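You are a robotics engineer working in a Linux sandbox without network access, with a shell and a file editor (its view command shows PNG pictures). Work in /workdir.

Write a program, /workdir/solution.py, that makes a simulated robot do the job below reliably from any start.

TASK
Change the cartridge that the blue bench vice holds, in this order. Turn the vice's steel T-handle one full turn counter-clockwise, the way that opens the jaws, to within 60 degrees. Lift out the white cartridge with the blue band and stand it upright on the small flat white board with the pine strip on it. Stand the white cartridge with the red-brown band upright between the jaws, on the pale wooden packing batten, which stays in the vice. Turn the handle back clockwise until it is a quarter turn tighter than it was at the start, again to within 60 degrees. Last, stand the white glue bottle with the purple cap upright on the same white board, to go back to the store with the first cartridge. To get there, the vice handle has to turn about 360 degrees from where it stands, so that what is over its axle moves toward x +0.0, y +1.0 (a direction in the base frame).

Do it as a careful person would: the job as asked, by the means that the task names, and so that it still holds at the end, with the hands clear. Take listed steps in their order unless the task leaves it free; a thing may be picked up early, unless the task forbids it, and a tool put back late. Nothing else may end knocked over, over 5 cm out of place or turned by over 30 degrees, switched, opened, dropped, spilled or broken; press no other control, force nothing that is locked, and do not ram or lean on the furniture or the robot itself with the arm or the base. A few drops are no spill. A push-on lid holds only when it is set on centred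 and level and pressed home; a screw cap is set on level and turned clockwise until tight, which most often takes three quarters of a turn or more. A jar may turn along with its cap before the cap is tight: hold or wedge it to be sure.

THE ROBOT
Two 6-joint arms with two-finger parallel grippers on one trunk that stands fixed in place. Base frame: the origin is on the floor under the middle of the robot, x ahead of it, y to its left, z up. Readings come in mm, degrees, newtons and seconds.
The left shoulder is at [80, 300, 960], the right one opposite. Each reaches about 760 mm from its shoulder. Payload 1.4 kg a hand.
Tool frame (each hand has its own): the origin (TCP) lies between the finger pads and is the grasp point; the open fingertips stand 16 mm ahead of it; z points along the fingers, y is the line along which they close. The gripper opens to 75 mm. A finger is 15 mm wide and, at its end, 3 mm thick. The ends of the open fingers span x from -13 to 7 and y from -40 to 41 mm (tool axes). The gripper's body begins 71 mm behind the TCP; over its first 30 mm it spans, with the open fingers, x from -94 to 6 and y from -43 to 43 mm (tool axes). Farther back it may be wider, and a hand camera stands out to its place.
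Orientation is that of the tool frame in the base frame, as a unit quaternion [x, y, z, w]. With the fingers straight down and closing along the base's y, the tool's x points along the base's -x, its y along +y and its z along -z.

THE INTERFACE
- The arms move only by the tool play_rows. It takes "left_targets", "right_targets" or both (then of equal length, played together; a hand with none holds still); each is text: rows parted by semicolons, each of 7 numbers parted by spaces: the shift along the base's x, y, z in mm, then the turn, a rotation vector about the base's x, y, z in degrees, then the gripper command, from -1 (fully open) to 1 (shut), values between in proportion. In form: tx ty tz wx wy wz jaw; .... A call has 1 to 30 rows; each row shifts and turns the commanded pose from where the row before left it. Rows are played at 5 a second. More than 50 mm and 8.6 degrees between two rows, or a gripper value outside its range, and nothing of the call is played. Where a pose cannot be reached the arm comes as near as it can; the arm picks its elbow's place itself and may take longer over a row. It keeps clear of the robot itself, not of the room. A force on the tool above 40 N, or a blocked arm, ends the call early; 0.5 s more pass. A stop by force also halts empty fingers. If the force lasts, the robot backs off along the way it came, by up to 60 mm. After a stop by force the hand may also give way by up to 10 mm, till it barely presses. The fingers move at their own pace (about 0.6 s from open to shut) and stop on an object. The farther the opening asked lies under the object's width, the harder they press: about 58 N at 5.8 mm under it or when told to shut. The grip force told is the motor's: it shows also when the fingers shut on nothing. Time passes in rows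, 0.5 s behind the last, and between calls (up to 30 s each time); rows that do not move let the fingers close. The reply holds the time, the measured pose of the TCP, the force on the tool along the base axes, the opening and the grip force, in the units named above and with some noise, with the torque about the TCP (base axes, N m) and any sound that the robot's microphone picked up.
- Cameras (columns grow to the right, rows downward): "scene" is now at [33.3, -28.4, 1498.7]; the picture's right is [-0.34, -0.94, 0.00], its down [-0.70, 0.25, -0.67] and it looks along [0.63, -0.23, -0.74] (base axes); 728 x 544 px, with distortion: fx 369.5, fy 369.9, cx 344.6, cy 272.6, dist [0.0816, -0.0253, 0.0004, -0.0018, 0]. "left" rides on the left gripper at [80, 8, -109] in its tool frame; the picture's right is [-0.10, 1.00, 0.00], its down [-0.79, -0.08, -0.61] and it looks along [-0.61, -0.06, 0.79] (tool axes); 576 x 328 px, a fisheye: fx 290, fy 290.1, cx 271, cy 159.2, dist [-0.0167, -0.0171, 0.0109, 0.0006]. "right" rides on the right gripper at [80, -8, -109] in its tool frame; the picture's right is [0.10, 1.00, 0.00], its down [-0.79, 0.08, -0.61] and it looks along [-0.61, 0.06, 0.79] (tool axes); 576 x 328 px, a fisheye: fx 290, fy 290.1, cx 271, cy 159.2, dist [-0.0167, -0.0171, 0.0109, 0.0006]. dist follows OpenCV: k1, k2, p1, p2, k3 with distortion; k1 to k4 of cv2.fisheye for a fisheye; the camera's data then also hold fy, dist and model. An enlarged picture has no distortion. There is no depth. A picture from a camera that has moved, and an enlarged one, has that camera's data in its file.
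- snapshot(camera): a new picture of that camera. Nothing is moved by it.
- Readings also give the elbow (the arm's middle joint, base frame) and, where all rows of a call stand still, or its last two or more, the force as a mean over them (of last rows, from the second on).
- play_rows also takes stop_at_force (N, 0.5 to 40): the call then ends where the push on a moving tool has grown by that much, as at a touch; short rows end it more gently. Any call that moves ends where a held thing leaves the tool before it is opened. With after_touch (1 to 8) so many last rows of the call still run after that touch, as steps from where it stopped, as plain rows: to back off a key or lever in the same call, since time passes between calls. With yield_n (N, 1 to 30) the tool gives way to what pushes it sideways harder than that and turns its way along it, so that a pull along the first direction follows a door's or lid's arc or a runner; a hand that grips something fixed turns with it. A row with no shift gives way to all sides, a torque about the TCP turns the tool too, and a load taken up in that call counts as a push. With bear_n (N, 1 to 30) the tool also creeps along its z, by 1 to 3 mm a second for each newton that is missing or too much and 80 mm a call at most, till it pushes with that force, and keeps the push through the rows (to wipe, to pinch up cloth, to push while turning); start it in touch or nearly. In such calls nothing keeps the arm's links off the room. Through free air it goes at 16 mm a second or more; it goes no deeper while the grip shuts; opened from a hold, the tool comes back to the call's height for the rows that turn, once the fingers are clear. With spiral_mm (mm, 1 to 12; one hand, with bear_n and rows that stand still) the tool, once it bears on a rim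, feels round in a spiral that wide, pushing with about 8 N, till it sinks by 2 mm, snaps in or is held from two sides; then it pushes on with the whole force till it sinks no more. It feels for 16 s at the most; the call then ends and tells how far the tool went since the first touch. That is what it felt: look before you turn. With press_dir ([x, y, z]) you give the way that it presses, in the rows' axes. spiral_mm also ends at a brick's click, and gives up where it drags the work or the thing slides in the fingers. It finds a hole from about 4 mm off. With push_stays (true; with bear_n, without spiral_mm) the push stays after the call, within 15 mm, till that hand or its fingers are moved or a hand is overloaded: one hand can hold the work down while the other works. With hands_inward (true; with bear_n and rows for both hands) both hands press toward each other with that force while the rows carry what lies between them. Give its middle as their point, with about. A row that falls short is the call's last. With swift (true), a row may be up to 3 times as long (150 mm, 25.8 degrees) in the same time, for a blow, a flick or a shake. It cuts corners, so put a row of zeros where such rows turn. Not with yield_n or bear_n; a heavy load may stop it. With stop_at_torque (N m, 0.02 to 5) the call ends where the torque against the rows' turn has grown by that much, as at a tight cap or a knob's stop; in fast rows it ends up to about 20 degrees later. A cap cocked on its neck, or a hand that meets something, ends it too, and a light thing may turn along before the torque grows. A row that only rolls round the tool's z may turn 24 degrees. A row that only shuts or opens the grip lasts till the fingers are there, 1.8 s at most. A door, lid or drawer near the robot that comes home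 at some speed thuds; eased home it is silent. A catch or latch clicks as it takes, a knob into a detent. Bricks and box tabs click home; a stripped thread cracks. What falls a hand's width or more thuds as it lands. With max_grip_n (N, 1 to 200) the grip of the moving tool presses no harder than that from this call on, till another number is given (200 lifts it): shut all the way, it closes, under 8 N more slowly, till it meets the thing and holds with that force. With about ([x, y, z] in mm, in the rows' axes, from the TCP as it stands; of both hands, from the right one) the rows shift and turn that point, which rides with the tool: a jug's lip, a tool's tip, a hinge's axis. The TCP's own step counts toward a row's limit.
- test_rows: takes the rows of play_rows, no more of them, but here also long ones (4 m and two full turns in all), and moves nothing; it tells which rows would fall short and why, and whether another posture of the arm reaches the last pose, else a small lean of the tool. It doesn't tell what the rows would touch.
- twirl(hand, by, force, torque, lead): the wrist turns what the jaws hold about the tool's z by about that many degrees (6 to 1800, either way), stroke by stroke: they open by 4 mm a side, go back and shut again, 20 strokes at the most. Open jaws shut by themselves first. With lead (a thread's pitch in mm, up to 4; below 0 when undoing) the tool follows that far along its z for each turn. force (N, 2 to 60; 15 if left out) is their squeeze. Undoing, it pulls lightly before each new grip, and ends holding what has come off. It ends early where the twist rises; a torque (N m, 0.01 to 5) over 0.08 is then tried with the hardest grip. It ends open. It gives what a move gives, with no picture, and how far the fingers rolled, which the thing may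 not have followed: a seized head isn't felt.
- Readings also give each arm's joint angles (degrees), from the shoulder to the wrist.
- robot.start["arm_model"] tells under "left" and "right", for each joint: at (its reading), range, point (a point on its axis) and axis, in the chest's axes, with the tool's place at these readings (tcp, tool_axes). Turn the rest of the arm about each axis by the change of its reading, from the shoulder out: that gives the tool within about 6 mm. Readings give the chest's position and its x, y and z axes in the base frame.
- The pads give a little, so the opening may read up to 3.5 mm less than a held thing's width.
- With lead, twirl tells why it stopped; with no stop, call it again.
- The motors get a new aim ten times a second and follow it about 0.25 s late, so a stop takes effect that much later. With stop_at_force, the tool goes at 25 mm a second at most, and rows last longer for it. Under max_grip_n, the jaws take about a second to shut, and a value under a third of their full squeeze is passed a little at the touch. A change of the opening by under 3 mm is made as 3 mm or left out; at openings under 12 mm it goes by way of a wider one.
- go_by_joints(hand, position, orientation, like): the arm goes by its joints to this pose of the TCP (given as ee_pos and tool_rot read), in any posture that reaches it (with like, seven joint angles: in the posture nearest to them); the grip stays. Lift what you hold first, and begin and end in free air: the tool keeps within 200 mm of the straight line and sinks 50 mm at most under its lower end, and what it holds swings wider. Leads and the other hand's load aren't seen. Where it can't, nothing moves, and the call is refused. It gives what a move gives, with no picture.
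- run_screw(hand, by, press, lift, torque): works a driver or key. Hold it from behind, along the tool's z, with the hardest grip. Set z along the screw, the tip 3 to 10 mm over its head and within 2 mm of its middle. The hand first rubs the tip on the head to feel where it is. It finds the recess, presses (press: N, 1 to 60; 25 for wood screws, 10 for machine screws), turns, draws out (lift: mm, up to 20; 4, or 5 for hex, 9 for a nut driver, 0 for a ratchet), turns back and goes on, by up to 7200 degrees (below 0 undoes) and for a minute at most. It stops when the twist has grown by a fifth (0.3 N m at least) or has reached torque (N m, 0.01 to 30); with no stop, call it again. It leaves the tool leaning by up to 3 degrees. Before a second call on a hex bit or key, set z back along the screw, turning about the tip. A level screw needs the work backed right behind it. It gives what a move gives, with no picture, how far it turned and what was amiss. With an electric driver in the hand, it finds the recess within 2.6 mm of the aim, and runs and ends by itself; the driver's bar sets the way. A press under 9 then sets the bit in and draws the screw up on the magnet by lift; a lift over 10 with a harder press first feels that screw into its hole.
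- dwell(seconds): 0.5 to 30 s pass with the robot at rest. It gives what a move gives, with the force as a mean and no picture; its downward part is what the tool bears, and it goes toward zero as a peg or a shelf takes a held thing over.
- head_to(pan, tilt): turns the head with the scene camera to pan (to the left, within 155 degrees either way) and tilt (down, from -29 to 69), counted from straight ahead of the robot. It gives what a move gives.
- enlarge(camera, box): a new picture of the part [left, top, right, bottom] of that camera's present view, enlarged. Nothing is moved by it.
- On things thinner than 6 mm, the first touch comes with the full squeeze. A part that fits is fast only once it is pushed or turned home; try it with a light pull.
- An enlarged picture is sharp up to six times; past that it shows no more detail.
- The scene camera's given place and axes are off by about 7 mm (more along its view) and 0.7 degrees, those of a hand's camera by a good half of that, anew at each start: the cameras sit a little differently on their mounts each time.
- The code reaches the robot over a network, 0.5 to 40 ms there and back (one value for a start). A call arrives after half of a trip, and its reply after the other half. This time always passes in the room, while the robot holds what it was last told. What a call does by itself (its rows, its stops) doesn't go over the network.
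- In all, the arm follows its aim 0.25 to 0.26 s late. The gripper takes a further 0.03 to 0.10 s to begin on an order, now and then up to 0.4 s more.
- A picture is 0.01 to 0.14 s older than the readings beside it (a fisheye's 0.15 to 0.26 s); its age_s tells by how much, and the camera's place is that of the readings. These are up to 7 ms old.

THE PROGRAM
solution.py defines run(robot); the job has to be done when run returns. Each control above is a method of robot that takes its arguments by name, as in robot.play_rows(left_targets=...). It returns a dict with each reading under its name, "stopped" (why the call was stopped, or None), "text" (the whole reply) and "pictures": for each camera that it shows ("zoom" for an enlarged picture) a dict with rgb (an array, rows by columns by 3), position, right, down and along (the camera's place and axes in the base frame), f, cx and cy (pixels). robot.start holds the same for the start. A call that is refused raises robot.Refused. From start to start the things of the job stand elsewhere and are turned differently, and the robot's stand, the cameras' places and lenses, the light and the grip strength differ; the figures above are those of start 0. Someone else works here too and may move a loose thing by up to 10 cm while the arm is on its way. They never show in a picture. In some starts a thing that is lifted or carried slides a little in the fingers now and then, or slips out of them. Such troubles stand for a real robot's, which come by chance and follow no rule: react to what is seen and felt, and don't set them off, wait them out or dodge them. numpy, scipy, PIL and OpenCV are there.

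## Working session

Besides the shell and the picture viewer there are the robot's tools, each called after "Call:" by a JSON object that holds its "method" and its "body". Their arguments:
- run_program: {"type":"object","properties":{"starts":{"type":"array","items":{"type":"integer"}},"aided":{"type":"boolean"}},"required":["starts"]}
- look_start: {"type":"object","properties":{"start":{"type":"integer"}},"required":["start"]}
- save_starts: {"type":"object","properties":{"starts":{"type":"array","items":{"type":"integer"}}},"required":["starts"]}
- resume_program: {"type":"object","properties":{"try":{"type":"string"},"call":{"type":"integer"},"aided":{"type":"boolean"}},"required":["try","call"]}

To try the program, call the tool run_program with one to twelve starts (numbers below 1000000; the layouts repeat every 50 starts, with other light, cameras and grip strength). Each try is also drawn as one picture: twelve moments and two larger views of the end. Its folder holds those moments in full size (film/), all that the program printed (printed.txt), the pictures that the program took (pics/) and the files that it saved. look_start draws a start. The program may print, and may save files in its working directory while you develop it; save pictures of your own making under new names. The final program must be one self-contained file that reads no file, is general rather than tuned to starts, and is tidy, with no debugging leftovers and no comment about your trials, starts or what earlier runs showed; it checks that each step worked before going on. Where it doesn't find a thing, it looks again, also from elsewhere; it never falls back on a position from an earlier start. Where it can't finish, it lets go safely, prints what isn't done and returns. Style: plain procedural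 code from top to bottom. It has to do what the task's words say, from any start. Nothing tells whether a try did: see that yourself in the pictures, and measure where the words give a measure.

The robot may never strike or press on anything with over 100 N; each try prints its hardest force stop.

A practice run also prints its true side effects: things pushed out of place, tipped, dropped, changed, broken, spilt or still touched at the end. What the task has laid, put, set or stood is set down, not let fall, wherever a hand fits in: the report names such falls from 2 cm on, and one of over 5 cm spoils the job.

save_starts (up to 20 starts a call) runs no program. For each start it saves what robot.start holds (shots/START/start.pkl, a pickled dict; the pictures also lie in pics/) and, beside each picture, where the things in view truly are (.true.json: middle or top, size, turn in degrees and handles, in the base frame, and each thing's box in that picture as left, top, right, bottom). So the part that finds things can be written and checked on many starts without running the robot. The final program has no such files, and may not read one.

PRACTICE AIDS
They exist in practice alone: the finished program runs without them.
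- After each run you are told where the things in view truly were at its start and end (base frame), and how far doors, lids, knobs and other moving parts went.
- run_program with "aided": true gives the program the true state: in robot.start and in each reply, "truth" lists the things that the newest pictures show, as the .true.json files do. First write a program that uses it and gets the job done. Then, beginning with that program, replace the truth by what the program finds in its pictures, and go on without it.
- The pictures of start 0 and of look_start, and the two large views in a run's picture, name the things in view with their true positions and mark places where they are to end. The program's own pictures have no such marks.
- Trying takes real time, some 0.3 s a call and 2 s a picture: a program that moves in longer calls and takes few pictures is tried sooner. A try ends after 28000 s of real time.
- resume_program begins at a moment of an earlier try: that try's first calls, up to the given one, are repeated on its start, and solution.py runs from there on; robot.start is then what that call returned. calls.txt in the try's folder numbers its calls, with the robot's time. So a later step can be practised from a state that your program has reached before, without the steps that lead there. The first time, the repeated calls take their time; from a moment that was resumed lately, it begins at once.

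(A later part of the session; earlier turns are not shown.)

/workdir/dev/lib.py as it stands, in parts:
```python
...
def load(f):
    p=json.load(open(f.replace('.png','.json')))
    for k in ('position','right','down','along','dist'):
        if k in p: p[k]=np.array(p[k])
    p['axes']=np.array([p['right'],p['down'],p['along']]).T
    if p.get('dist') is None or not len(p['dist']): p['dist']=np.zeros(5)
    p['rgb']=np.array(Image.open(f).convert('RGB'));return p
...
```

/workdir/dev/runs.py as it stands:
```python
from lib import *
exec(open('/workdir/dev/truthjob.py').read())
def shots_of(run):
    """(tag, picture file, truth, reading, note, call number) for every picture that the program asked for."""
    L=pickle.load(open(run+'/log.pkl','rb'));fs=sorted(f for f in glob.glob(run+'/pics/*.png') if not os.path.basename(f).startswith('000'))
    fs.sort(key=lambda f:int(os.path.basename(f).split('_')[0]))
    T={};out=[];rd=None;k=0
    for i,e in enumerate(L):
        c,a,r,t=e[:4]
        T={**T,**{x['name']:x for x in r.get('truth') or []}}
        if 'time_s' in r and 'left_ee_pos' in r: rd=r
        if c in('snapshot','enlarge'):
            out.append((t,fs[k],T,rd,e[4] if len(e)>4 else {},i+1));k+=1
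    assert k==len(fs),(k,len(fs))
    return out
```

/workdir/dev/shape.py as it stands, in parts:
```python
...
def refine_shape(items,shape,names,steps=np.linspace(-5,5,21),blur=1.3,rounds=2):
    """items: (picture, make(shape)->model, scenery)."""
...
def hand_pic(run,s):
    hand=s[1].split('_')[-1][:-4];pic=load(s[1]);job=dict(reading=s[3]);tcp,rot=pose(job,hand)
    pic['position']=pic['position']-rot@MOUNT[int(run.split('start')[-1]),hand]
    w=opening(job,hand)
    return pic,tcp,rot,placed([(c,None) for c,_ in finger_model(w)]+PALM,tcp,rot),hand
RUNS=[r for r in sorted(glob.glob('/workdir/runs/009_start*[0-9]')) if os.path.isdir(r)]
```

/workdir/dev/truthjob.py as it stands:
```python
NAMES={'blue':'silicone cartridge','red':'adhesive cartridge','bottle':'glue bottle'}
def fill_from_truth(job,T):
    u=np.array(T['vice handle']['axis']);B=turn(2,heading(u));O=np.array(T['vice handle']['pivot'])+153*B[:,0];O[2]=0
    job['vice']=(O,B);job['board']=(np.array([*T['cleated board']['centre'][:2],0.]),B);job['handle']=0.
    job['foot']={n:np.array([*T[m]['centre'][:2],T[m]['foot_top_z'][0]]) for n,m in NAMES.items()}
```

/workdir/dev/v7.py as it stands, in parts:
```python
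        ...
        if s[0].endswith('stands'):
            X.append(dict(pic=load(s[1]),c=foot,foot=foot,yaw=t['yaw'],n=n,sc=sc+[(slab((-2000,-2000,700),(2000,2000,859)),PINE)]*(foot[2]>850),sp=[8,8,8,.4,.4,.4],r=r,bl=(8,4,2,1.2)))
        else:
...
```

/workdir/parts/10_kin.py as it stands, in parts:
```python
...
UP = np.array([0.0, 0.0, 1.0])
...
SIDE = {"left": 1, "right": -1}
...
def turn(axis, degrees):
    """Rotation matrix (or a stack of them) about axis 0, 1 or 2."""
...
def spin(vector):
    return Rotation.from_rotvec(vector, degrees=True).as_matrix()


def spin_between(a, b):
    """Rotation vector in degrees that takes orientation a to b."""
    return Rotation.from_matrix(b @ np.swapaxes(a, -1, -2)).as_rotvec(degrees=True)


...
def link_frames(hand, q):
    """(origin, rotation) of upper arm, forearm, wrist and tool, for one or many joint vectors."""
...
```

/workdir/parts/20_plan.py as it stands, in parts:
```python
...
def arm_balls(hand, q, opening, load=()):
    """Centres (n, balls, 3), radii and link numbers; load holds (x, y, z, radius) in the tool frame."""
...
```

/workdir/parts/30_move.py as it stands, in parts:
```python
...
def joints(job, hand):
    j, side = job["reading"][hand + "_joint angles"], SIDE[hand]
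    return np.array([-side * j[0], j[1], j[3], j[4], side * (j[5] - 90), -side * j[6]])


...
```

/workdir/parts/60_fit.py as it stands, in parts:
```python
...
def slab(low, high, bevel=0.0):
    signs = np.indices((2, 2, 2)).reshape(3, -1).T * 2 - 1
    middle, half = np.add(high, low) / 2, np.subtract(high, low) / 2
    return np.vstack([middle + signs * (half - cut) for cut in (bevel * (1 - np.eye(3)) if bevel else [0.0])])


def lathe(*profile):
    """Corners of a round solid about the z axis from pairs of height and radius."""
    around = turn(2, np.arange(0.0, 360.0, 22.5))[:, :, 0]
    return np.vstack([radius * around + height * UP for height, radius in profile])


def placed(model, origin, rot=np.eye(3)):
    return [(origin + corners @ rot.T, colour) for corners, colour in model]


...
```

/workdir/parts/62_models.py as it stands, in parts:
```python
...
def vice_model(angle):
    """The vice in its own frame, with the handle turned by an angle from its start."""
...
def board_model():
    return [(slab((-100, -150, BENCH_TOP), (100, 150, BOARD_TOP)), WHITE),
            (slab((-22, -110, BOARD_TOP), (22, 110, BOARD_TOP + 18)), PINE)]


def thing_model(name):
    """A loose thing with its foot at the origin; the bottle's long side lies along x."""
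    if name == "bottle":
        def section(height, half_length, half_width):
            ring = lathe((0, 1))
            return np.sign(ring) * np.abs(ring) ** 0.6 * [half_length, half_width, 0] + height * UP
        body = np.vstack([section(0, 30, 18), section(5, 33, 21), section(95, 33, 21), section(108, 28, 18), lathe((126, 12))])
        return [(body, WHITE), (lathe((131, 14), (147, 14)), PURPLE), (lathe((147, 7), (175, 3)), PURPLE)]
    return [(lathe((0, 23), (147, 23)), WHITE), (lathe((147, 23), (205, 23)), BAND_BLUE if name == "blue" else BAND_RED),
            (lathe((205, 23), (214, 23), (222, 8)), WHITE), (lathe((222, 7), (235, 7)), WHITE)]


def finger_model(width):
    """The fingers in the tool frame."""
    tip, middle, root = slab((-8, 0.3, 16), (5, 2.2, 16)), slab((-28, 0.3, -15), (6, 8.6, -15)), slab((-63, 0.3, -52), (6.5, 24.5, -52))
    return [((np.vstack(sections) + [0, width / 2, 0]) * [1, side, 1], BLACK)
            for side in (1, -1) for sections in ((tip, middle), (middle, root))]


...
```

View /workdir/v/b.png

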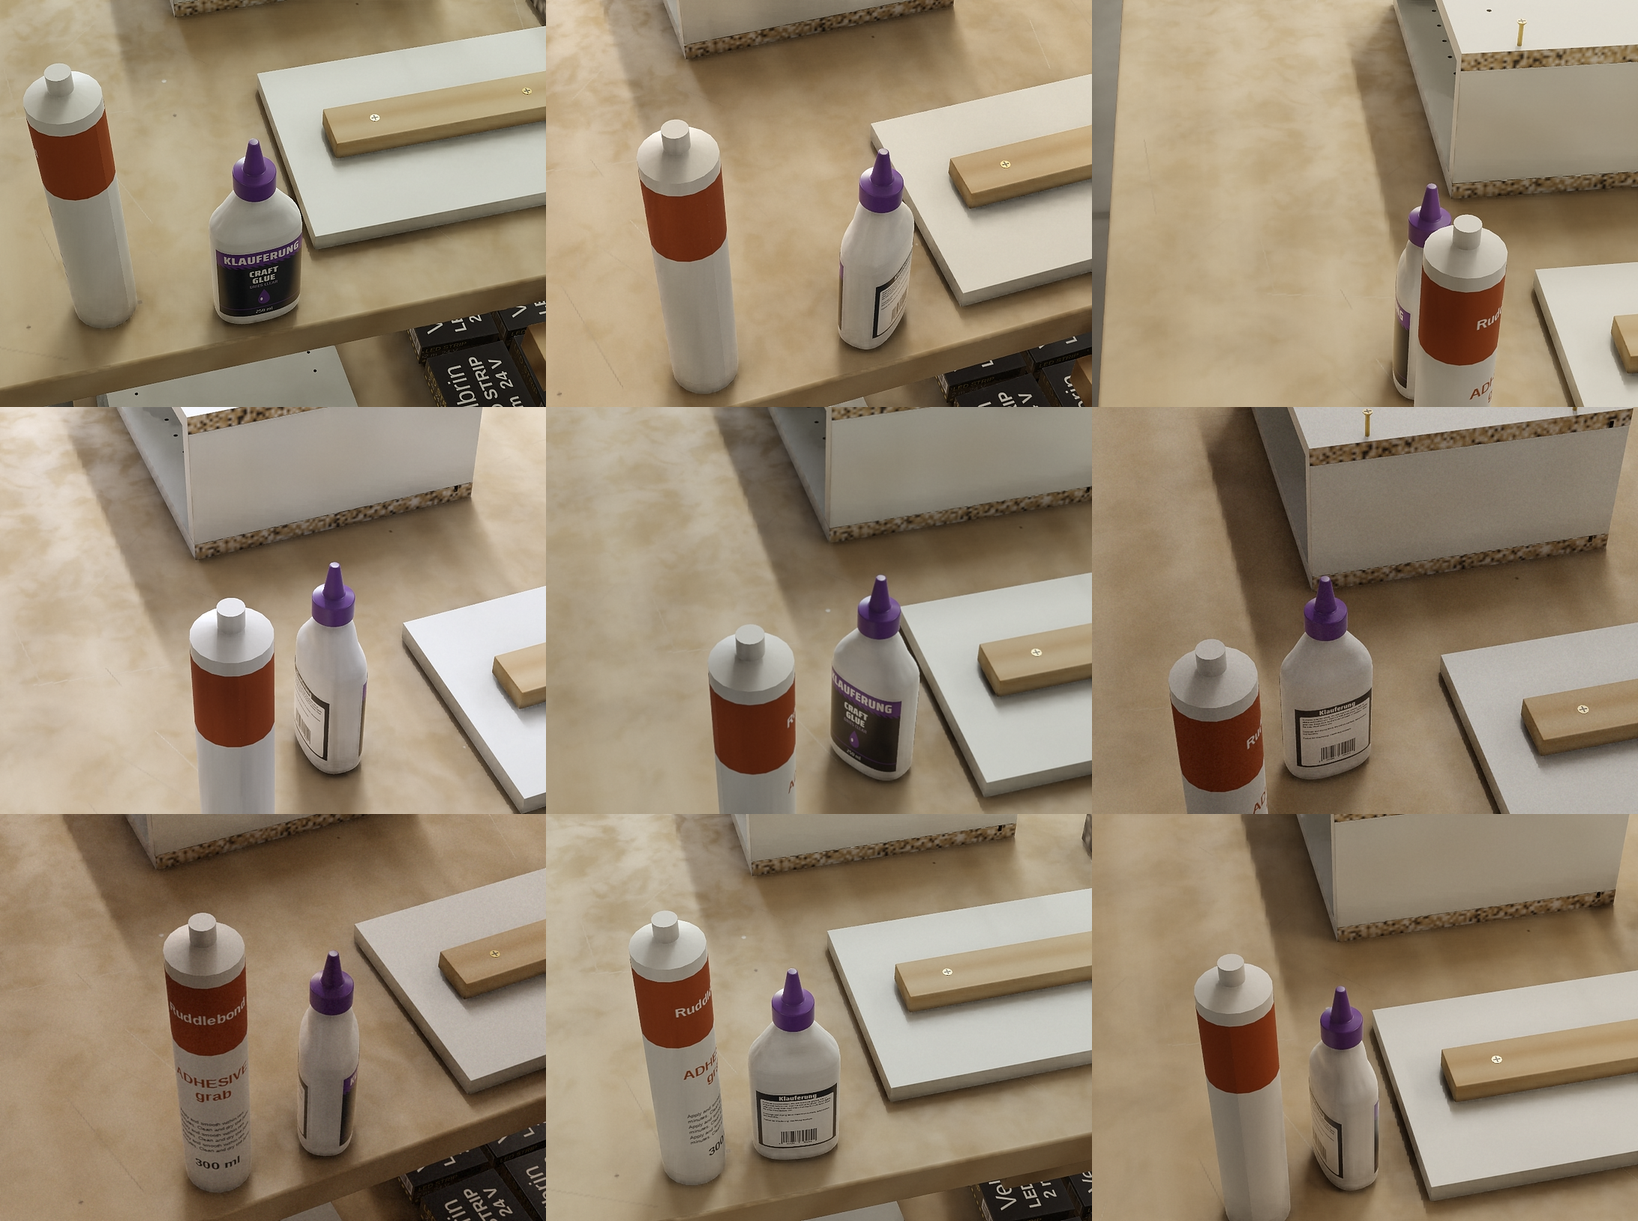

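```bash
cd /workdir && sed -i 's/\*(foot\[2\]>850)/*int(foot[2]>850)/; s/slab((-2000,-2000,700),(2000,2000,859))/slab((foot[0]-300,foot[1]-300,700),(foot[0]+300,foot[1]+300,859))/' dev/v7.py
export OPENBLAS_NUM_THREADS=1; (python3 dev/v7.py c > /tmp/c.txt &  python3 dev/v7.py b > /tmp/b.txt; wait); cat /tmp/c.txt /tmp/b.txt
```

```text
{'r': 23.5, 'b0': 147.5, 'b1': 204.5, 't': 214.5, 'c': 222.0, 'cr': 8.0, 'sr': 7.0, 'top': 235.0} 0.5818103705512153 0.6089363878038194
{'r': 24.0, 'b0': 147.5, 'b1': 204.5, 't': 214.5, 'c': 222.0, 'cr': 8.0, 'sr': 7.5, 'top': 234.5} 0.6092274305555555 0.6117056477864584
{'r': 24.0, 'b0': 147.5, 'b1': 204.5, 't': 214.5, 'c': 222.0, 'cr': 8.5, 'sr': 8.0, 'top': 234.5} 0.6214453125 0.6224864501953125
6 [-0.6  0.1  4.1 -0.3 -0.8 -0. ] [5.1 3.1 9.2 2.5 2.6 1.4] [48. 50. 50. 50. 50. 50. 51. 52. 52. 52. 53. 54. 56. 56. 56. 56. 57. 58. 59. 60. 60. 65. 66. 66.]
8 [-2.1  1.7  5.5  0.2 -0.1  0. ] [5.3 6.8 7.1 0.3 0.2 0.1] [58. 59. 61. 61. 61. 62. 65. 67. 67. 67. 67. 68. 68. 69. 70. 71. 71. 71. 71. 72. 73. 73. 75. 77.]
{'a0': 30.5, 'b0': 18.5, 'a': 32.5, 'b': 21.0, 'z1': 94.5, 'a2': 25.5, 'b2': 17.0, 'z2': 108.0, 'z3': 130.0, 'r3': 11.5, 'c0': 131.5, 'c1': 147.0, 'cr': 14.5, 'n0': 7.5, 'n1': 3.0, 'e': 6.0, 'z0': 5.0} 0.4884031168619792 0.5181498887803819
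{'a0': 30.5, 'b0': 19.0, 'a': 32.5, 'b': 20.5, 'z1': 95.5, 'a2': 25.0, 'b2': 16.5, 'z2': 108.0, 'z3': 131.0, 'r3': 12.0, 'c0': 131.5, 'c1': 147.0, 'cr': 14.5, 'n0': 7.5, 'n1': 3.0, 'e': 6.0, 'z0': 4.5} 0.53794189453125 0.5425972357855903
{'a0': 30.5, 'b0': 19.0, 'a': 32.5, 'b': 20.5, 'z1': 95.0, 'a2': 25.0, 'b2': 16.5, 'z2': 108.0, 'z3': 131.0, 'r3': 12.0, 'c0': 131.5, 'c1': 147.0, 'cr': 14.5, 'n0': 7.5, 'n1': 3.0, 'e': 6.0, 'z0': 4.5} 0.5413615247938368 0.5416869235568577
6 [ 5.4 -0.9  7.8 -0.3 -0.3 -0.6] [5.8 2.7 9.4 1.8 2.5 2.1] [40. 42. 43. 45. 47. 50. 51. 51. 52. 52. 55. 57.]
8 [ 3.9  1.3 -0.5  0.2  0.1 -0. ] [6.4 5.5 5.4 0.3 0.2 0.1] [52. 53. 56. 57. 57. 58. 59. 60. 61. 61. 61. 62.]
```

```bash
cd /workdir && python3 - <<'E'
s=open('parts/62_models.py').read()
a=s.index('def thing_model');b=s.index('def finger_model')
s=s[:a]+'''def thing_model(name):
    """A loose thing with its foot at the origin; the bottle's long side lies along x."""
    if name == "bottle":
        ring = lathe((0, 1))
        body = [np.sign(ring) * np.abs(ring) ** 0.6 * [a, b, 0] + z * UP
                for z, a, b in ((0, 30.5, 19), (4.5, 32.5, 20.5), (95, 32.5, 20.5), (108, 25, 16.5))]
        return [(np.vstack(body + [lathe((131, 12))]), WHITE), (lathe((131.5, 14.5), (147, 14.5)), PURPLE),
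                (lathe((147, 7.5), (175, 3)), PURPLE)]
    band = BAND_BLUE if name == "blue" else BAND_RED
    return [(lathe((0, 23.4), (147.5, 23.4)), WHITE), (lathe((147.5, 23.4), (204.5, 23.4)), band),
            (lathe((204.5, 23.4), (214.5, 23.4), (222, 8)), WHITE), (lathe((222, 7.5), (235, 7.5)), WHITE)]


'''+s[b:]
open('parts/62_models.py','w').write(s)
E
cat > dev/v8.py <<'E'
from shape import *
import sys
def foot_of(t): return np.array([*t['centre'][:2],t['foot_top_z'][0]])
for r in RUNS[int(sys.argv[1])::2]:
    S=shots_of(r);job={};fill_from_truth(job,S[1][2]);O,B=job['vice'];out=[];got=set()
    for s in S:
        if s[0] in got or not(s[0] in('vice','board') or s[0].endswith('stands')): continue
        got.add(s[0]);T=s[2];pic=load(s[1]);n=s[0].split()[0];job=dict(reading=s[3])
        M={m:placed(thing_model(m),foot_of(T[NAMES[m]]),turn(2,T[NAMES[m]]['yaw'])) for m in NAMES}
        M['vice']=placed(vice_model(0),O,B);M['board']=placed(board_model(),np.array([*T['cleated board']['centre'][:2],0]),B)
        sc=[(c,None) for m in M if m!=n for c,_ in M[m]]+placed([(slab((40,-350,820),(600,600,860)),PINE)],O,B)
        for h in SIDE:
            c,rad,_=arm_balls(h,joints(job,h),0);sc+=[(x+slab((-k,-k,-k),(k,k,k),k*.5)*1.2,None) for x,k in zip(c[0,:8],rad)]
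        p,q=fit(pic,lambda p:placed(M[n],p),np.zeros(3),[10,10,10],sc,(8,4,2,1.2))
        out.append('%s %s %.2f'%(n,p@pic['axes'],q))
    print(r[-7:],' | '.join(out))
E
export OPENBLAS_NUM_THREADS=1; (python3 dev/v8.py 0 > /tmp/c.txt &  python3 dev/v8.py 1 > /tmp/b.txt; wait); cat /tmp/c.txt /tmp/b.txt
```

```text
_start1 vice [ 5.5 -8.5 -0.1] 0.63 | board [ 5.1 -8.7  0.5] 0.69 | blue [  6.1  -5.7 -19.3] 0.68 | red [ 4.5 -6.7 -9.1] 0.56 | bottle [ 3.8 -7.7  3.6] 0.57
start13 vice [-6.9  2.1 16.4] 0.61 | board [0. 0. 0.] 0.00 | blue [-4.7  3.5 -1.3] 0.60 | red [-4.8  4.1 -7.5] 0.49 | bottle [-4.7  2.8  1.9] 0.48
_start2 vice [-1.3  0.7  9.1] 0.63 | board [-1.4  1.9  6.7] 0.63 | blue [  0.    1.4 -12.2] 0.65 | red [ 0.8 -0.5 -7.2] 0.57 | bottle [-0.  -0.3  5.3] 0.58
start23 vice [ 12.5 -15.   -7.1] 0.64 | board [ 13.3 -15.3 -13.1] 0.67 | blue [ 11.2 -12.6 -21.9] 0.59 | red [  9.3 -11.3 -11.5] 0.54 | bottle [  9.9 -13.   -3.9] 0.56
start28 vice [ 1.6 12.7 18. ] 0.62 | board [0. 0. 0.] 0.00 | blue [ 2.9 11.3 -5.6] 0.70 | red [-0.3 10.1 -7.8] 0.67 | bottle [ 0.3  9.6 10.3] 0.59
_start7 vice [2.3 8.  5.5] 0.65 | board [0. 0. 0.] 0.00 | blue [  3.9   7.7 -16.3] 0.61 | red [ 1.7  7.  -9.3] 0.62 | bottle [ 1.6  6.4 -2.8] 0.73
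start11 vice [ 4.7 -8.4  0.4] 0.67 | board [ 5.1 -8.3  1.9] 0.69 | blue [  5.   -6.2 -12.6] 0.58 | red [ 4.3 -5.4 -9.4] 0.57 | bottle [ 5.5 -7.2  0.5] 0.60
start15 vice [ 9.8 -8.3  7.4] 0.61 | board [12.1 -8.9  4.1] 0.63 | blue [ 9.  -6.  -8.4] 0.58 | red [ 8.5 -5.7  1.5] 0.57 | bottle [ 9.9 -7.4 13.4] 0.58
start20 vice [-9.7  6.2 -0.6] 0.60 | board [-11.3   6.7   1.5] 0.65 | blue [ -5.1   5.8 -23.7] 0.61 | red [ -7.8   4.9 -15.9] 0.58 | bottle [-9.6  4.5 -3.7] 0.57
start26 vice [-4.4 -0.9  6.9] 0.67 | board [-4.  -0.8  8.3] 0.67 | blue [-2.5  0.7 -9.7] 0.62 | red [-0.8 -0.2 -5.8] 0.53 | bottle [-1.4 -1.3  5.8] 0.53
_start6 vice [-1.5 -4.2 -1.6] 0.59 | board [-2.8 -4.5 -1.8] 0.69 | blue [ -0.8  -2.1 -17.5] 0.55 | red [-3.2 -3.8 -9.1] 0.56 | bottle [-2.2 -4.3 -0.2] 0.62
_start9 vice [-14.4  -7.9   2.6] 0.64 | board [-14.2  -6.7   1.4] 0.67 | blue [-10.1  -5.7 -19.4] 0.56 | red [ -9.2  -5.2 -12.8] 0.50 | bottle [-10.9  -6.7   0.9] 0.58
```

```bash
cd /workdir && cat > dev/v9.py <<'E'
from shape import *
def foot_of(t): return np.array([*t['centre'][:2],t['foot_top_z'][0]])
D0=dict(r=24,rb=24,rt=24,b0=147,b1=205,t=214.5,c=222,cr=8,sr=7.5,top=235,z0=0);names=list(D0)
def tm(name,s):
    d=type('o',(),dict(zip(names,s)))
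    return [(lathe((d.z0,d.r),(d.b0,d.r)),WHITE),(lathe((d.b0,d.rb),(d.b1,d.rb)),BAND_BLUE if name=='blue' else BAND_RED),(lathe((d.b1,d.rt),(d.t,d.rt),(d.c,d.cr)),WHITE),(lathe((d.c,d.sr),(d.top,d.sr)),WHITE)]
X=[];ERR={}
for r in RUNS:
    S=shots_of(r);job={};fill_from_truth(job,S[1][2]);O,B=job['vice']
    pic=load(S[1][1]);job=dict(reading=S[1][3]);c,rad,_=arm_balls('right',joints(job,'right'),0)
    sc=[(c,None) for c,_ in placed(thing_model('blue'),O+B@[1,20,823])]+[(x+slab((-k,-k,-k),(k,k,k),k*.5)*1.2,None) for x,k in zip(c[0,:8],rad)]
    p,q=fit(pic,lambda p:placed(vice_model(0),O+p,B),np.zeros(3),[10,10,10],sc,(8,4,2,1.2));e=p@pic['axes'];ERR[r]=e
    for s in S:
        n=s[0].split()[0]
        if n in('blue','red') and s[0].endswith('stands'):
            pic=load(s[1]);pic['position']=pic['position']-pic['axes']@e
            X.append(dict(pic=pic,n=n,foot=foot_of(s[2][NAMES[n]]),sc=[(c,None) for c,_ in placed(vice_model(0),O,B)]+placed([(slab((40,-350,800),(600,600,825)),PINE)],O,B)))
pickle.dump(ERR,open('dev/sight.pkl','wb'))
shape=np.array(list(D0.values()),float)
for it in range(2):
    for x in X: x['p'],x['q']=fit(x['pic'],lambda p:placed(tm(x['n'],shape),x['foot']+x['pic']['axes'][:,:2]@p),np.zeros(2),[2,2],x['sc'],(3,1.2))
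    print(np.mean([x['p'] for x in X],0),np.std([x['p'] for x in X],0))
    shape=refine_shape([(x['pic'],lambda s,x=x:placed(tm(x['n'],s),x['foot']+x['pic']['axes'][:,:2]@x['p']),x['sc']) for x in X],shape,names,np.linspace(-3,3,31))
E
python3 dev/v9.py
```

```text
[0.7 0.4] [1.5 1.3]
{'r': 24.6, 'rb': 24.4, 'rt': 24.2, 'b0': 146.6, 'b1': 204.4, 't': 214.9, 'c': 221.2, 'cr': 8.0, 'sr': 7.9, 'top': 235.0, 'z0': 0.2} 0.5512922014508929 0.5813107742745536
[0.7 0.3] [1.5 1.3]
{'r': 24.6, 'rb': 24.4, 'rt': 24.0, 'b0': 146.4, 'b1': 204.0, 't': 215.1, 'c': 221.2, 'cr': 8.0, 'sr': 7.7, 'top': 235.2, 'z0': 0.2} 0.5852185639880952 0.5867394847470238
```

```bash
cd /workdir && python3 - <<'E'
s=open('parts/62_models.py').read()
a=s.index('    return [(lathe((0, 23.4)');b=s.index('def finger_model')
s=s[:a]+'''    return [(lathe((0, 24.3), (146.5, 24.3)), WHITE), (lathe((146.5, 24.3), (204.2, 24.3)), band),
            (lathe((204.2, 24.3), (215, 24.3), (221.2, 8)), WHITE), (lathe((221.2, 7.8), (235, 7.8)), WHITE)]


'''+s[b:]
open('parts/62_models.py','w').write(s)
E
cat > dev/v10.py <<'E'
from shape import *
import sys
def foot_of(t): return np.array([*t['centre'][:2],t['foot_top_z'][0]])
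OUT=[]
for r in RUNS[int(sys.argv[1])::2]:
    S=shots_of(r);job={};fill_from_truth(job,S[1][2]);O,B=job['vice']
    for s in S:
        if not(s[0]=='handle look' or s[0].endswith('near')): continue
        T=s[2];n=s[0].split()[0];pic,tcp,rot,sc,hand=hand_pic(r,s);a=720-T['vice handle']['now']
        M={m:placed(thing_model(m),foot_of(T[NAMES[m]]),turn(2,T[NAMES[m]]['yaw'])) for m in NAMES}
        if n=='handle':
            build=lambda p:placed(placed(vice_model(a+p[6]),O+p[:3]-tcp,B),tcp,spin(p[3:6]));sp=[7,7,7,3,3,3,6]
            sc=sc+[(c,None) for m in M for c,_ in M[m]]
        else:
            build=lambda p:placed(placed(M[n],p[:3]-tcp),tcp,spin(p[3:6]));sp=[7,7,7,3,3,3]
        p,q=fit(pic,build,np.zeros(len(sp)),sp,sc,(6,3,1.5,1))
        OUT.append(dict(r=r,n=n,hand=hand,q=joints(dict(reading=s[3]),hand),p=p,quality=q,tcp=tcp,rot=rot,file=s[1]))
pickle.dump(OUT,open(f'dev/handfit{sys.argv[1]}.pkl','wb'))
E
export OPENBLAS_NUM_THREADS=1; (python3 dev/v10.py 0 &  python3 dev/v10.py 1; wait)
cat > dev/v11.py <<'E'
from shape import *
X=pickle.load(open('dev/handfit0.pkl','rb'))+pickle.load(open('dev/handfit1.pkl','rb'))
H=[x for x in X if x['n']=='handle'];print(np.sort([100*x['quality'] for x in H]).round()[:12],np.sort([x['p'][6] for x in H])[[0,1,2,-3,-2,-1]])
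for r in RUNS[:12:3]:
    print(r)
    for x in X:
        if x['r']==r: print(' ',x['n'][:4],x['hand'][0],x['q'].round(),'world',x['p'][:6],'tool',x['p'][:3]@x['rot'],x['p'][3:6]@x['rot'],round(x['quality'],2))
E
python3 dev/v11.py
```

```text
[41. 41. 43. 45. 46. 47. 47. 47. 47. 48. 48. 49.] [-4.9 -3.5 -3.3  6.2  7.  11.1]
/workdir/runs/009_start1
  hand r [-51.  -1. 121.  60.   0.  40.] world [ 2.1 13.6 -0.8  2.8  3.   4.8] tool [13.6  2.   0.8] [ 3.   2.9 -4.8] 0.54
  hand r [-66.  54.  88.  66.  12.  22.] world [ 4.2 15.4  9.9  2.4  0.7  3.7] tool [18.3  4.1 -0.9] [ 2.5  2.4 -2.9] 0.46
  hand r [-59.  14. 113.  53.   0.  31.] world [ 3.8 14.   1.2  3.1  2.9  4.9] tool [14.   3.9 -1.2] [ 2.9  3.1 -4.9] 0.57
  hand r [-53.   2. 118.  60.  -0.  37.] world [ 2.6 13.7 -1.   3.1  2.6  5. ] tool [13.7  2.6  0.8] [ 2.6  3.2 -5. ] 0.53
  hand r [-71.  51.  97.  57.  22.  10.] world [ 6.6 14.6  4.8  2.6 -0.7  3.7] tool [14.2  7.5  4.8] [ 0.9  3.5 -2.9] 0.47
  blue r [-22. -39. 145.   8.  -0.  -0.] world [  6.7  -0.  -16.   -3.3   3.9   3. ] tool [12.1  2.6 12.1] [-1.   2.4 -5.4] 0.52
  blue r [-22. -15. 141. -11.   0.   0.] world [  8.3   1.6 -14.1  -2.5   5.3   1.1] tool [ 9.8  4.5 12.4] [ 0.9  4.  -4.3] 0.51
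  red r [ 53.  21.  81.  35. -56.  41.] world [12.  -7.1 -7.3 -6.1  2.7 -1.2] tool [ 1.2 -4.5 15. ] [ 3.8  1.4 -5.5] 0.52
  red r [ 44.  29.  79.  21. -50.  31.] world [12.5 -9.5 -7.8 -5.8  4.5  1.4] tool [ 1.3 -6.7 16.1] [ 1.4  3.2 -6.6] 0.59
  hand r [-70.  28.  98.  78.  22.  11.] world [ 9.1 14.9  7.2  2.6  0.3  4.4] tool [15.3 10.6  3.3] [ 2.   3.7 -3. ] 0.55
  hand r [-71.  34.  94.  79.  22.  10.] world [ 8.1 14.1  6.8  2.8 -0.3  4.6] tool [14.4  9.5  3.3] [ 1.6  3.9 -3.4] 0.54
  hand r [-72.  38.  88.  78.  22.   9.] world [ 6.8 12.7  6.6  3.3 -0.2  4.3] tool [13.3  8.4  2.3] [ 1.4  4.4 -3. ] 0.54
  hand r [-72.  43.  86.  78.  22.   9.] world [ 8.4 14.2  8.2  2.9 -0.   4.3] tool [15.2 10.1  2.3] [ 1.8  3.9 -2.9] 0.51
  hand r [-35.  -4. 146.  38.  -0.  55.] world [-2.2 10.4 -1.5  1.9  3.4  4.9] tool [10.4 -2.1  1.4] [ 3.3  1.9 -5. ] 0.49
  hand r [-21. -18. 146.  47. -14.  69.] world [-3.   5.9 -3.3  1.6  5.   4.5] tool [ 6.5 -3.   1.6] [ 3.7  1.6 -5.7] 0.54
  bott l [-59.  20. 124. -54.  37.  -0.] world [-6.4 -2.2 22.6 -4.1 -2.6 -3.7] tool [-22.6  -4.4  -5.2] [ 3.7 -4.  -2.8] 0.45
  bott l [-53.  33. 104. -48.  30.   0.] world [-9.1 -5.5 21.8 -4.  -3.  -1.7] tool [-21.8  -8.6  -6.2] [ 1.7 -4.3 -2.5] 0.29
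/workdir/runs/009_start15
  hand r [  9.  49.  48.  73. -12.  53.] world [ 2.7 -0.1  0.6  1.3  0.2 -1.1] tool [-2.1  1.9 -0. ] [-0.5  1.   1.3] 0.58
  hand r [-2. 51. 68. 40.  1. 45.] world [ 1.7 -1.6  2.   1.3  0.4 -1. ] tool [-2.7  0.6 -1.3] [-0.3  0.9  1.4] 0.53
  hand r [ 25.  31. 101.  16. -54.  53.] world [ 2.6 -0.3  0.6  2.1 -0.3  0.4] tool [-1.5  1.7  1.5] [-1.2  1.3  1.3] 0.6
  hand r [  7.  52.  63.  45. -23.  48.] world [-2.9  1.2 -1.9  0.7  0.1 -1.9] tool [ 3.4 -1.3  0.2] [0.6 0.6 1.8] 0.52
  blue l [-29.  42.  92. -43. -11.   0.] world [-13.2  -3.   21.9   0.6  -4.1   0. ] tool [-21.9 -10.8  -8.2] [-0.  -2.8  3.1] 0.59
  blue l [-31.  63.  52. -25. -10.   0.] world [-9.4 -3.  20.8  0.3 -4.  -0. ] tool [-20.8  -8.3  -5.2] [ 0.  -2.8  2.8] 0.38
  red r [54. 28. 84. -6.  0. -0.] world [-1.7  4.5  7.4  4.   1.4 -1.5] tool [-7.8  4.   0.5] [ 0.5 -2.4  3.8] 0.49
  red r [54. 52. 50.  4. -0.  0.] world [-2.2  2.5 11.3  2.3  1.4  1.3] tool [-11.    3.3  -2.3] [-1.9 -1.1  2. ] 0.56
  hand r [ 15.  39.  70.  55. -25.  56.] world [ 2.9 -1.1  0.5  1.4 -0.1 -1.1] tool [-2.7  1.3  1. ] [-0.4  0.9  1.5] 0.61
  hand r [ 25.  37.  93.  38. -28.  67.] world [ 1.2  2.8  1.5  1.9  0.6 -0.9] tool [ 0.3  2.8 -1.9] [-0.3  1.7  1.2] 0.61
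  hand r [ 14.  30. 106.  23.  -6.  60.] world [ 0.7  3.   0.8  1.5 -0.2 -0.8] tool [ 1.6  2.7 -0.5] [-0.9  0.7  1.3] 0.58
  hand r [11. 27. 94. 39. -5. 57.] world [ 2.2  1.3  0.6  1.7 -0.1 -0.7] tool [-0.6  2.5  0.3] [-1.   0.9  1.2] 0.54
  hand r [ 7. 30. 84. 45. -3. 53.] world [ 2.8  1.8  2.   1.1  0.  -0.8] tool [-0.9  3.7 -0.9] [-0.5  0.5  1.2] 0.6
  hand r [ 7. 30. 84. 45. -3. 53.] world [ 2.9  2.1  1.3  1.3  0.1 -0.8] tool [-0.6  3.7 -0.2] [-0.6  0.7  1.2] 0.6
  hand r [ 6. 31. 82. 46. -3. 52.] world [ 2.2  2.2  2.5  1.3  0.2 -0.8] tool [-0.5  3.6 -1.5] [-0.5  0.8  1.2] 0.6
  hand r [ 6. 31. 82. 46. -3. 52.] world [ 2.4  1.1  1.7  1.5  0.2 -0.7] tool [-1.2  2.9 -0.8] [-0.7  1.   1.2] 0.61
  bott l [ -6.  -2. 118.  -2.  -0.   0.] world [ 2.2 -4.8 18.1  2.1 -2.8 -0.7] tool [-17.7  -4.6  -4.9] [-0.3 -2.5  2.5] 0.47
  bott l [ -6.  17. 105.  -8.   0.  -0.] world [-1.9 -3.2 17.6  1.8  6.9  2.1] tool [-15.5  -3.3  -8.5] [-2.4  7.1  0.2] 0.29
/workdir/runs/009_start23
  hand r [  9.  49.  49.  72. -12.  53.] world [ 3.9  3.6  0.3  1.6 -3.3  1.6] tool [-0.3  5.4 -0.2] [-3.7 -1.2 -0.7] 0.58
  hand r [-2. 52. 68. 39.  0. 45.] world [ 3.6 -1.   2.3  0.4 -4.4  0.8] tool [-3.6  2.4 -0.9] [-3.7 -2.5 -0.6] 0.45
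  hand r [ 24.  32. 100.  14. -53.  51.] world [-0.6  5.4  7.5  1.6 -2.2  1.4] tool [-4.3  3.5 -7.4] [-2.6 -0.4  1.6] 0.54
  hand r [  7.  52.  64.  45. -24.  48.] world [ 2.4 -0.1  3.1  1.1 -2.3  1.4] tool [-3.1  1.7 -1.8] [-2.8 -0.8 -0. ] 0.52
  blue r [  8.  29. 104. -43.  34.   0.] world [-5.6  6.1 20.3  0.4 -6.   1. ] tool [-20.3   8.3  -0.2] [-1.  -4.8 -3.7] 0.48
  blue r [ 12.  46.  85. -41.  29.   0.] world [-6.8  5.7 22.1 -1.7 -3.3 -2. ] tool [-22.1   8.8  -1.2] [ 2.  -1.3 -3.4] 0.38
  red l [ 22. -23. 145. -16. -59.  14.] world [ 4.5 -5.1  0.2 -0.4  0.5 -1.5] tool [-1.1 -1.3  6.6] [ 1.6  0.1 -0.4] 0.56
  red l [  7.  -9. 140. -29. -45.   8.] world [ 4.1 -3.3 -1.6  0.3  1.5 -0.4] tool [ 0.9 -0.1  5.5] [ 0.5  1.4 -0.7] 0.61
  hand r [ 15.  38.  71.  54. -26.  56.] world [ 2.9  4.3  1.8  1.6 -3.1  1.8] tool [ 0.   5.1 -2. ] [-3.8 -1.   0.1] 0.6
  hand r [ 14.  31. 106.  23.  -6.  60.] world [ 2.7  6.8  4.2  1.8 -3.3  2.1] tool [ 2.3  7.5 -3.1] [-4.  -0.4 -1.3] 0.53
  hand r [ 18.  36.  77.  53. -27.  60.] world [ 2.8  6.   1.8  1.7 -3.   1.8] tool [ 1.1  6.2 -2.7] [-3.8 -0.9  0.2] 0.53
  hand r [ 14.  31. 107.  21.  -5.  60.] world [ 3.1  5.1  5.2  1.8 -2.7  2.2] tool [ 0.4  7.  -3.7] [-3.7  0.  -1.4] 0.55
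  hand r [ 7. 30. 84. 45. -3. 53.] world [ 3.7  4.1  4.5  1.2 -3.7  2. ] tool [-0.6  6.5 -2.9] [-4.  -1.2 -1.4] 0.59
  hand r [ 7. 30. 84. 45. -3. 53.] world [ 3.8  4.3  4.5  0.9 -3.9  2.1] tool [-0.4  6.7 -2.9] [-3.9 -1.5 -1.6] 0.58
  hand r [ 6. 31. 83. 46. -3. 52.] world [ 2.6  5.1  4.   0.7 -4.2  1.9] tool [ 1.   6.2 -2.8] [-4.  -1.9 -1.5] 0.59
  bott l [-37.   2. 111.  20.  52. -35.] world [10.5  1.4 -2.9 -1.3  2.6  0.5] tool [-1.5 -2.9 10.5] [-0.4  2.9 -0.3] 0.57
  bott l [-27.  12. 109.   4.  44. -26.] world [12.4  6.3 -2.3 -1.9  2.3 -1. ] tool [-3.6  0.8 13.6] [ 1.3  2.8 -0.4] 0.39
/workdir/runs/009_start6
  hand r [ 26.   7. 112.  61.   0. -64.] world [ 2.8  0.8 -2.2 -2.   0.7 -0.2] tool [-0.8 -2.8  2.2] [-0.7  2.   0.2] 0.58
  hand r [ 10.  10. 130.  41.   0. -80.] world [ 2.2  0.4 -2.1 -2.3  1.1 -0.8] tool [-0.4 -2.2  2.1] [-1.1  2.3  0.8] 0.56
  hand r [ 10.   9. 129.  42.   0. -80.] world [ 0.5 -0.6 -1.1 -2.   0.8 -0.7] tool [ 0.6 -0.6  1.1] [-0.8  2.   0.7] 0.56
  blue r [ 14. -16. 132.  -3.  -0.   0.] world [ 6.   2.2 -2.9 -0.3  1.2 -1.6] tool [0.1 0.7 6.9] [1.5 1.2 0.7] 0.53
  blue r [ 14.   4. 123. -13.   0.  -0.] world [ 7.5  0.9 -3.3 -0.3  1.6 -0.3] tool [-0.  -0.9  8.2] [0.2 1.6 0.2] 0.53
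  red l [ -5.   0. 110.   4.   0.  -0.] world [ 7.9 -1.6 -3.3 -2.4  1.9  0.4] tool [-0.2 -0.9  8.7] [ 0.7  1.7 -2.5] 0.51
  red l [-5. 19. 97. -1. -0.  0.] world [10.1 -2.2 -4.6 -1.8  1.6  2. ] tool [ 0.1 -1.3 11.2] [-1.   1.5 -2.5] 0.59
  hand r [ 13.   2. 118.  61.  -0. 103.] world [ 0.8 -1.4 -3.4 -0.6  0.7 -0. ] tool [-1.4  0.8  3.4] [ 0.7 -0.6  0. ] 0.56
  hand r [ 38.  24. 113.  44.   1. -52.] world [ 1.6  0.1 -0.4 -2.   0.5 -0.1] tool [-0.1 -1.6  0.3] [-0.5  2.   0.1] 0.58
  hand r [ 38.  22. 112.  46.  -0. -52.] world [ 1.6  0.7 -0.6 -2.3  0.3 -0.1] tool [-0.7 -1.6  0.6] [-0.3  2.3  0.1] 0.58
  hand r [ 15.   3. 124.  44.  28. -72.] world [ 1.8  1.6 -5.4 -1.3  0.7 -0.5] tool [ 1.2 -1.8  5.5] [-0.3  1.3  0.7] 0.55
  bott l [-19.   0. 116.  -3.   0.  -0.] world [13.6 -6.2 -1.9 -0.6  2.1  1.1] tool [-4.2 -1.5 14.4] [-0.5  1.7 -1.6] 0.56
  bott l [-19.  18. 102.  -7.   0.   0.] world [10.6 -2.2 -1.4 -0.4  1.9 -1.7] tool [-3.2  1.3 10.4] [ 2.   1.6 -0.2] 0.43
```

```bash
cd /workdir && cat > dev/v12.py <<'E'
from shape import *
X=pickle.load(open('dev/handfit0.pkl','rb'))+pickle.load(open('dev/handfit1.pkl','rb'))
res={'handle':[],'near':[]};pred=[];raw=[];DD=[]
def J6(hand,q):
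    J=jac(hand,q);J[:3]*=1000*np.pi/180;return J
for r in RUNS:
  for hand in SIDE:
    Y=[x for x in X if x['r']==r and x['hand']==hand and x['quality']>.42]
    if not Y: continue
    def solve(Y):
        A=[np.eye(6)/np.array([.7,.7,.7,2,2,2])[:,None]];b=[np.zeros(6)]
        for x in Y:
            w=1/np.array([2,2,2,.6,.6,.6]) if x['n']=='handle' else 1/np.array([3,3,3,2,2,20])
            A.append(J6(hand,x['q'])*w[:,None]);b.append(-x['p'][:6]*w)
        return np.linalg.lstsq(np.vstack(A),np.hstack(b),rcond=None)[0]
    d=solve(Y)
    if hand=='right':print(r[-7:],hand,len(Y),d);DD.append(d)
    for x in Y: res['handle' if x['n']=='handle' else 'near'].append(x['p'][:6]+J6(hand,x['q'])@d)
    d=solve([x for x in Y if x['n']=='handle'][:4])
    if hand=='right':
        for x in Y:
            if x['n']!='handle': pred.append(x['p'][:6]+J6(hand,x['q'])@d);raw.append(x['p'][:6])
for k in res: print(k,np.mean(res[k],0),np.std(res[k],0),np.abs(res[k]).max(0))
print('pred',np.mean(pred,0),np.std(pred,0),'raw',np.mean(raw,0),np.std(raw,0),'d',np.mean(DD,0),np.std(DD,0))
E
python3 dev/v12.py
```

```text
_start1 right 15 [-1.6 -1.3  1.3 -3.6 -0.3  2.8]
start11 right 8 [-0.4  0.3 -0.7  1.7  0.7  0. ]
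start13 right 12 [ 0.4  0.5 -0.7  1.4 -0.6 -4.9]
start15 right 14 [ 0.3 -0.1  0.4 -0.1 -1.1 -1. ]
_start2 right 16 [ 0.3  1.5 -1.7  2.6 -1.8  0.2]
start20 right 21 [ 0.5  1.2 -0.3  0.9  1.1  1.9]
start23 right 12 [-0.1  1.7 -2.5  4.1 -1.2  1.4]
start26 right 10 [ 0.3 -0.2  0.1  0.9  0.4 -2.9]
start28 right 12 [-0.2 -0.1  0.4 -1.3 -1.   0.3]
_start6 right 9 [-0.6 -1.4  1.1 -0.7  1.3 -0.8]
_start7 right 11 [-1.4 -0.4  1.1 -2.2  3.1 -0.6]
_start9 right 8 [-0.1  1.  -0.5  0.9  2.   1.6]
handle [-0.3  0.2 -0.3 -0.   0.   0. ] [2.4 1.7 1.7 0.4 0.4 0.3] [6.9 4.5 5.5 1.  1.3 1.1]
near [ 2.7  0.6  1.5  0.3  0.7 -0. ] [5.9 5.4 3.9 1.1 1.2 1.8] [24.5 18.  15.8  3.6  3.2  4.8]
pred [4.4 0.4 2.5 0.2 0.7 0.5] [8.  8.4 6.  1.4 1.2 1.7] raw [ 2.8  0.6  3.9 -0.2  0.8  0.4] [5.2 4.5 9.4 2.5 2.3 1.3] d [-0.2  0.2 -0.2  0.4  0.2 -0.2] [0.7 1.  1.1 2.  1.4 2.1]
```

```bash
cd /workdir && cat > dev/v13.py <<'E'
from shape import *
X=pickle.load(open('dev/handfit0.pkl','rb'))+pickle.load(open('dev/handfit1.pkl','rb'))
def J6(hand,q):
    J=jac(hand,q);J[:3]*=1000*np.pi/180;return J
for r in RUNS:
    hand='right'
    Y=[x for x in X if x['r']==r and x['hand']==hand and x['quality']>.42]
    A=[np.eye(6)/np.array([1.5,1.5,1.5,2,2,2])[:,None]];b=[np.zeros(6)]
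    for x in Y:
        w=1/np.array([2,2,2,.6,.6,.6]) if x['n']=='handle' else 1/np.array([3,3,3,2,2,20])
        A.append(J6(hand,x['q'])*w[:,None]);b.append(-x['p'][:6]*w)
    d=np.linalg.lstsq(np.vstack(A),np.hstack(b),rcond=None)[0]
    print(r[-7:],d,*['%s%s'%(x['n'][:3],((x['p'][:6]+J6(hand,x['q'])@d)[:3]@x['rot']).round().astype(int)) for x in Y if x['n']!='handle'])
# reading against my FK
for x in X[::25]: print(link_frames(x['hand'],x['q'])[3][0]-x['tcp'],spin_between(link_frames(x['hand'],x['q'])[3][1],x['rot']))
E
python3 dev/v13.py
```

```text
_start1 [-1.7 -1.4  1.5 -3.8 -0.2  2.8] blu[ 3 -5 12] blu[-1 -5 10] red[-13  -8  23] red[-15 -13  24]
start11 [-0.4  0.5 -1.1  1.9  0.7  0. ] red[-17  -2   2] red[-16   2   1]
start13 [ 0.4  0.6 -1.   1.6 -0.6 -4.9]
start15 [ 0.3 -0.1  0.4 -0.2 -1.1 -1. ] red[-6  3  0] red[-9  3 -2]
_start2 [ 0.3  1.7 -2.1  2.9 -1.8  0.2] blu[-3 -1  2] blu[-1  2  0] red[-8  6  7] red[-5  7 -3]
start20 [ 0.5  1.2 -0.3  1.   1.1  1.9] blu[-1  6  0] blu[0 4 4] red[-1  8  3] red[ 1 10  3] bot[ 0 13  3]
start23 [-0.1  2.  -3.1  4.6 -1.2  1.4] blu[-7  1  6]
start26 [ 0.3 -0.3  0.2  0.8  0.4 -2.9] blu[-4  1  2] blu[-2  0  2] red[-5  7  3] bot[-7  6  5]
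start28 [-0.2 -0.1  0.4 -1.3 -1.   0.3] blu[0 1 6] blu[-2 -1  7] red[-3 -2 14] red[-4 -2 12]
_start6 [-0.6 -1.6  1.3 -0.8  1.4 -0.8] blu[-1  0  2] blu[-4 -2  2]
_start7 [-1.5 -0.6  1.3 -2.4  3.2 -0.6] blu[0 0 3] blu[-1  2  3] red[-1 -3  7] red[-1 -1  5] bot[-6 -2  7]
_start9 [-0.1  1.1 -0.6  1.   2.   1.6] blu[-5  3  0] blu[-3  4  3]
[-0.2 -0.  -0.2] [0. 0. 0.]
[0.2 0.1 0. ] [-0.  -0.  -0.1]
[-0.3  0.4 -0. ] [-0. -0. -0.]
[ 0.3  0.2 -0.1] [ 0.1  0.1 -0.1]
[ 0.  -0.  -0.1] [ 0. -0. -0.]
[-0.1  0.1  0.4] [ 0.  -0.1 -0.1]
[ 0.1  0.3 -0. ] [ 0.   0.  -0.1]
[-0.1 -0.2 -0.6] [-0.  -0.1  0.1]
```

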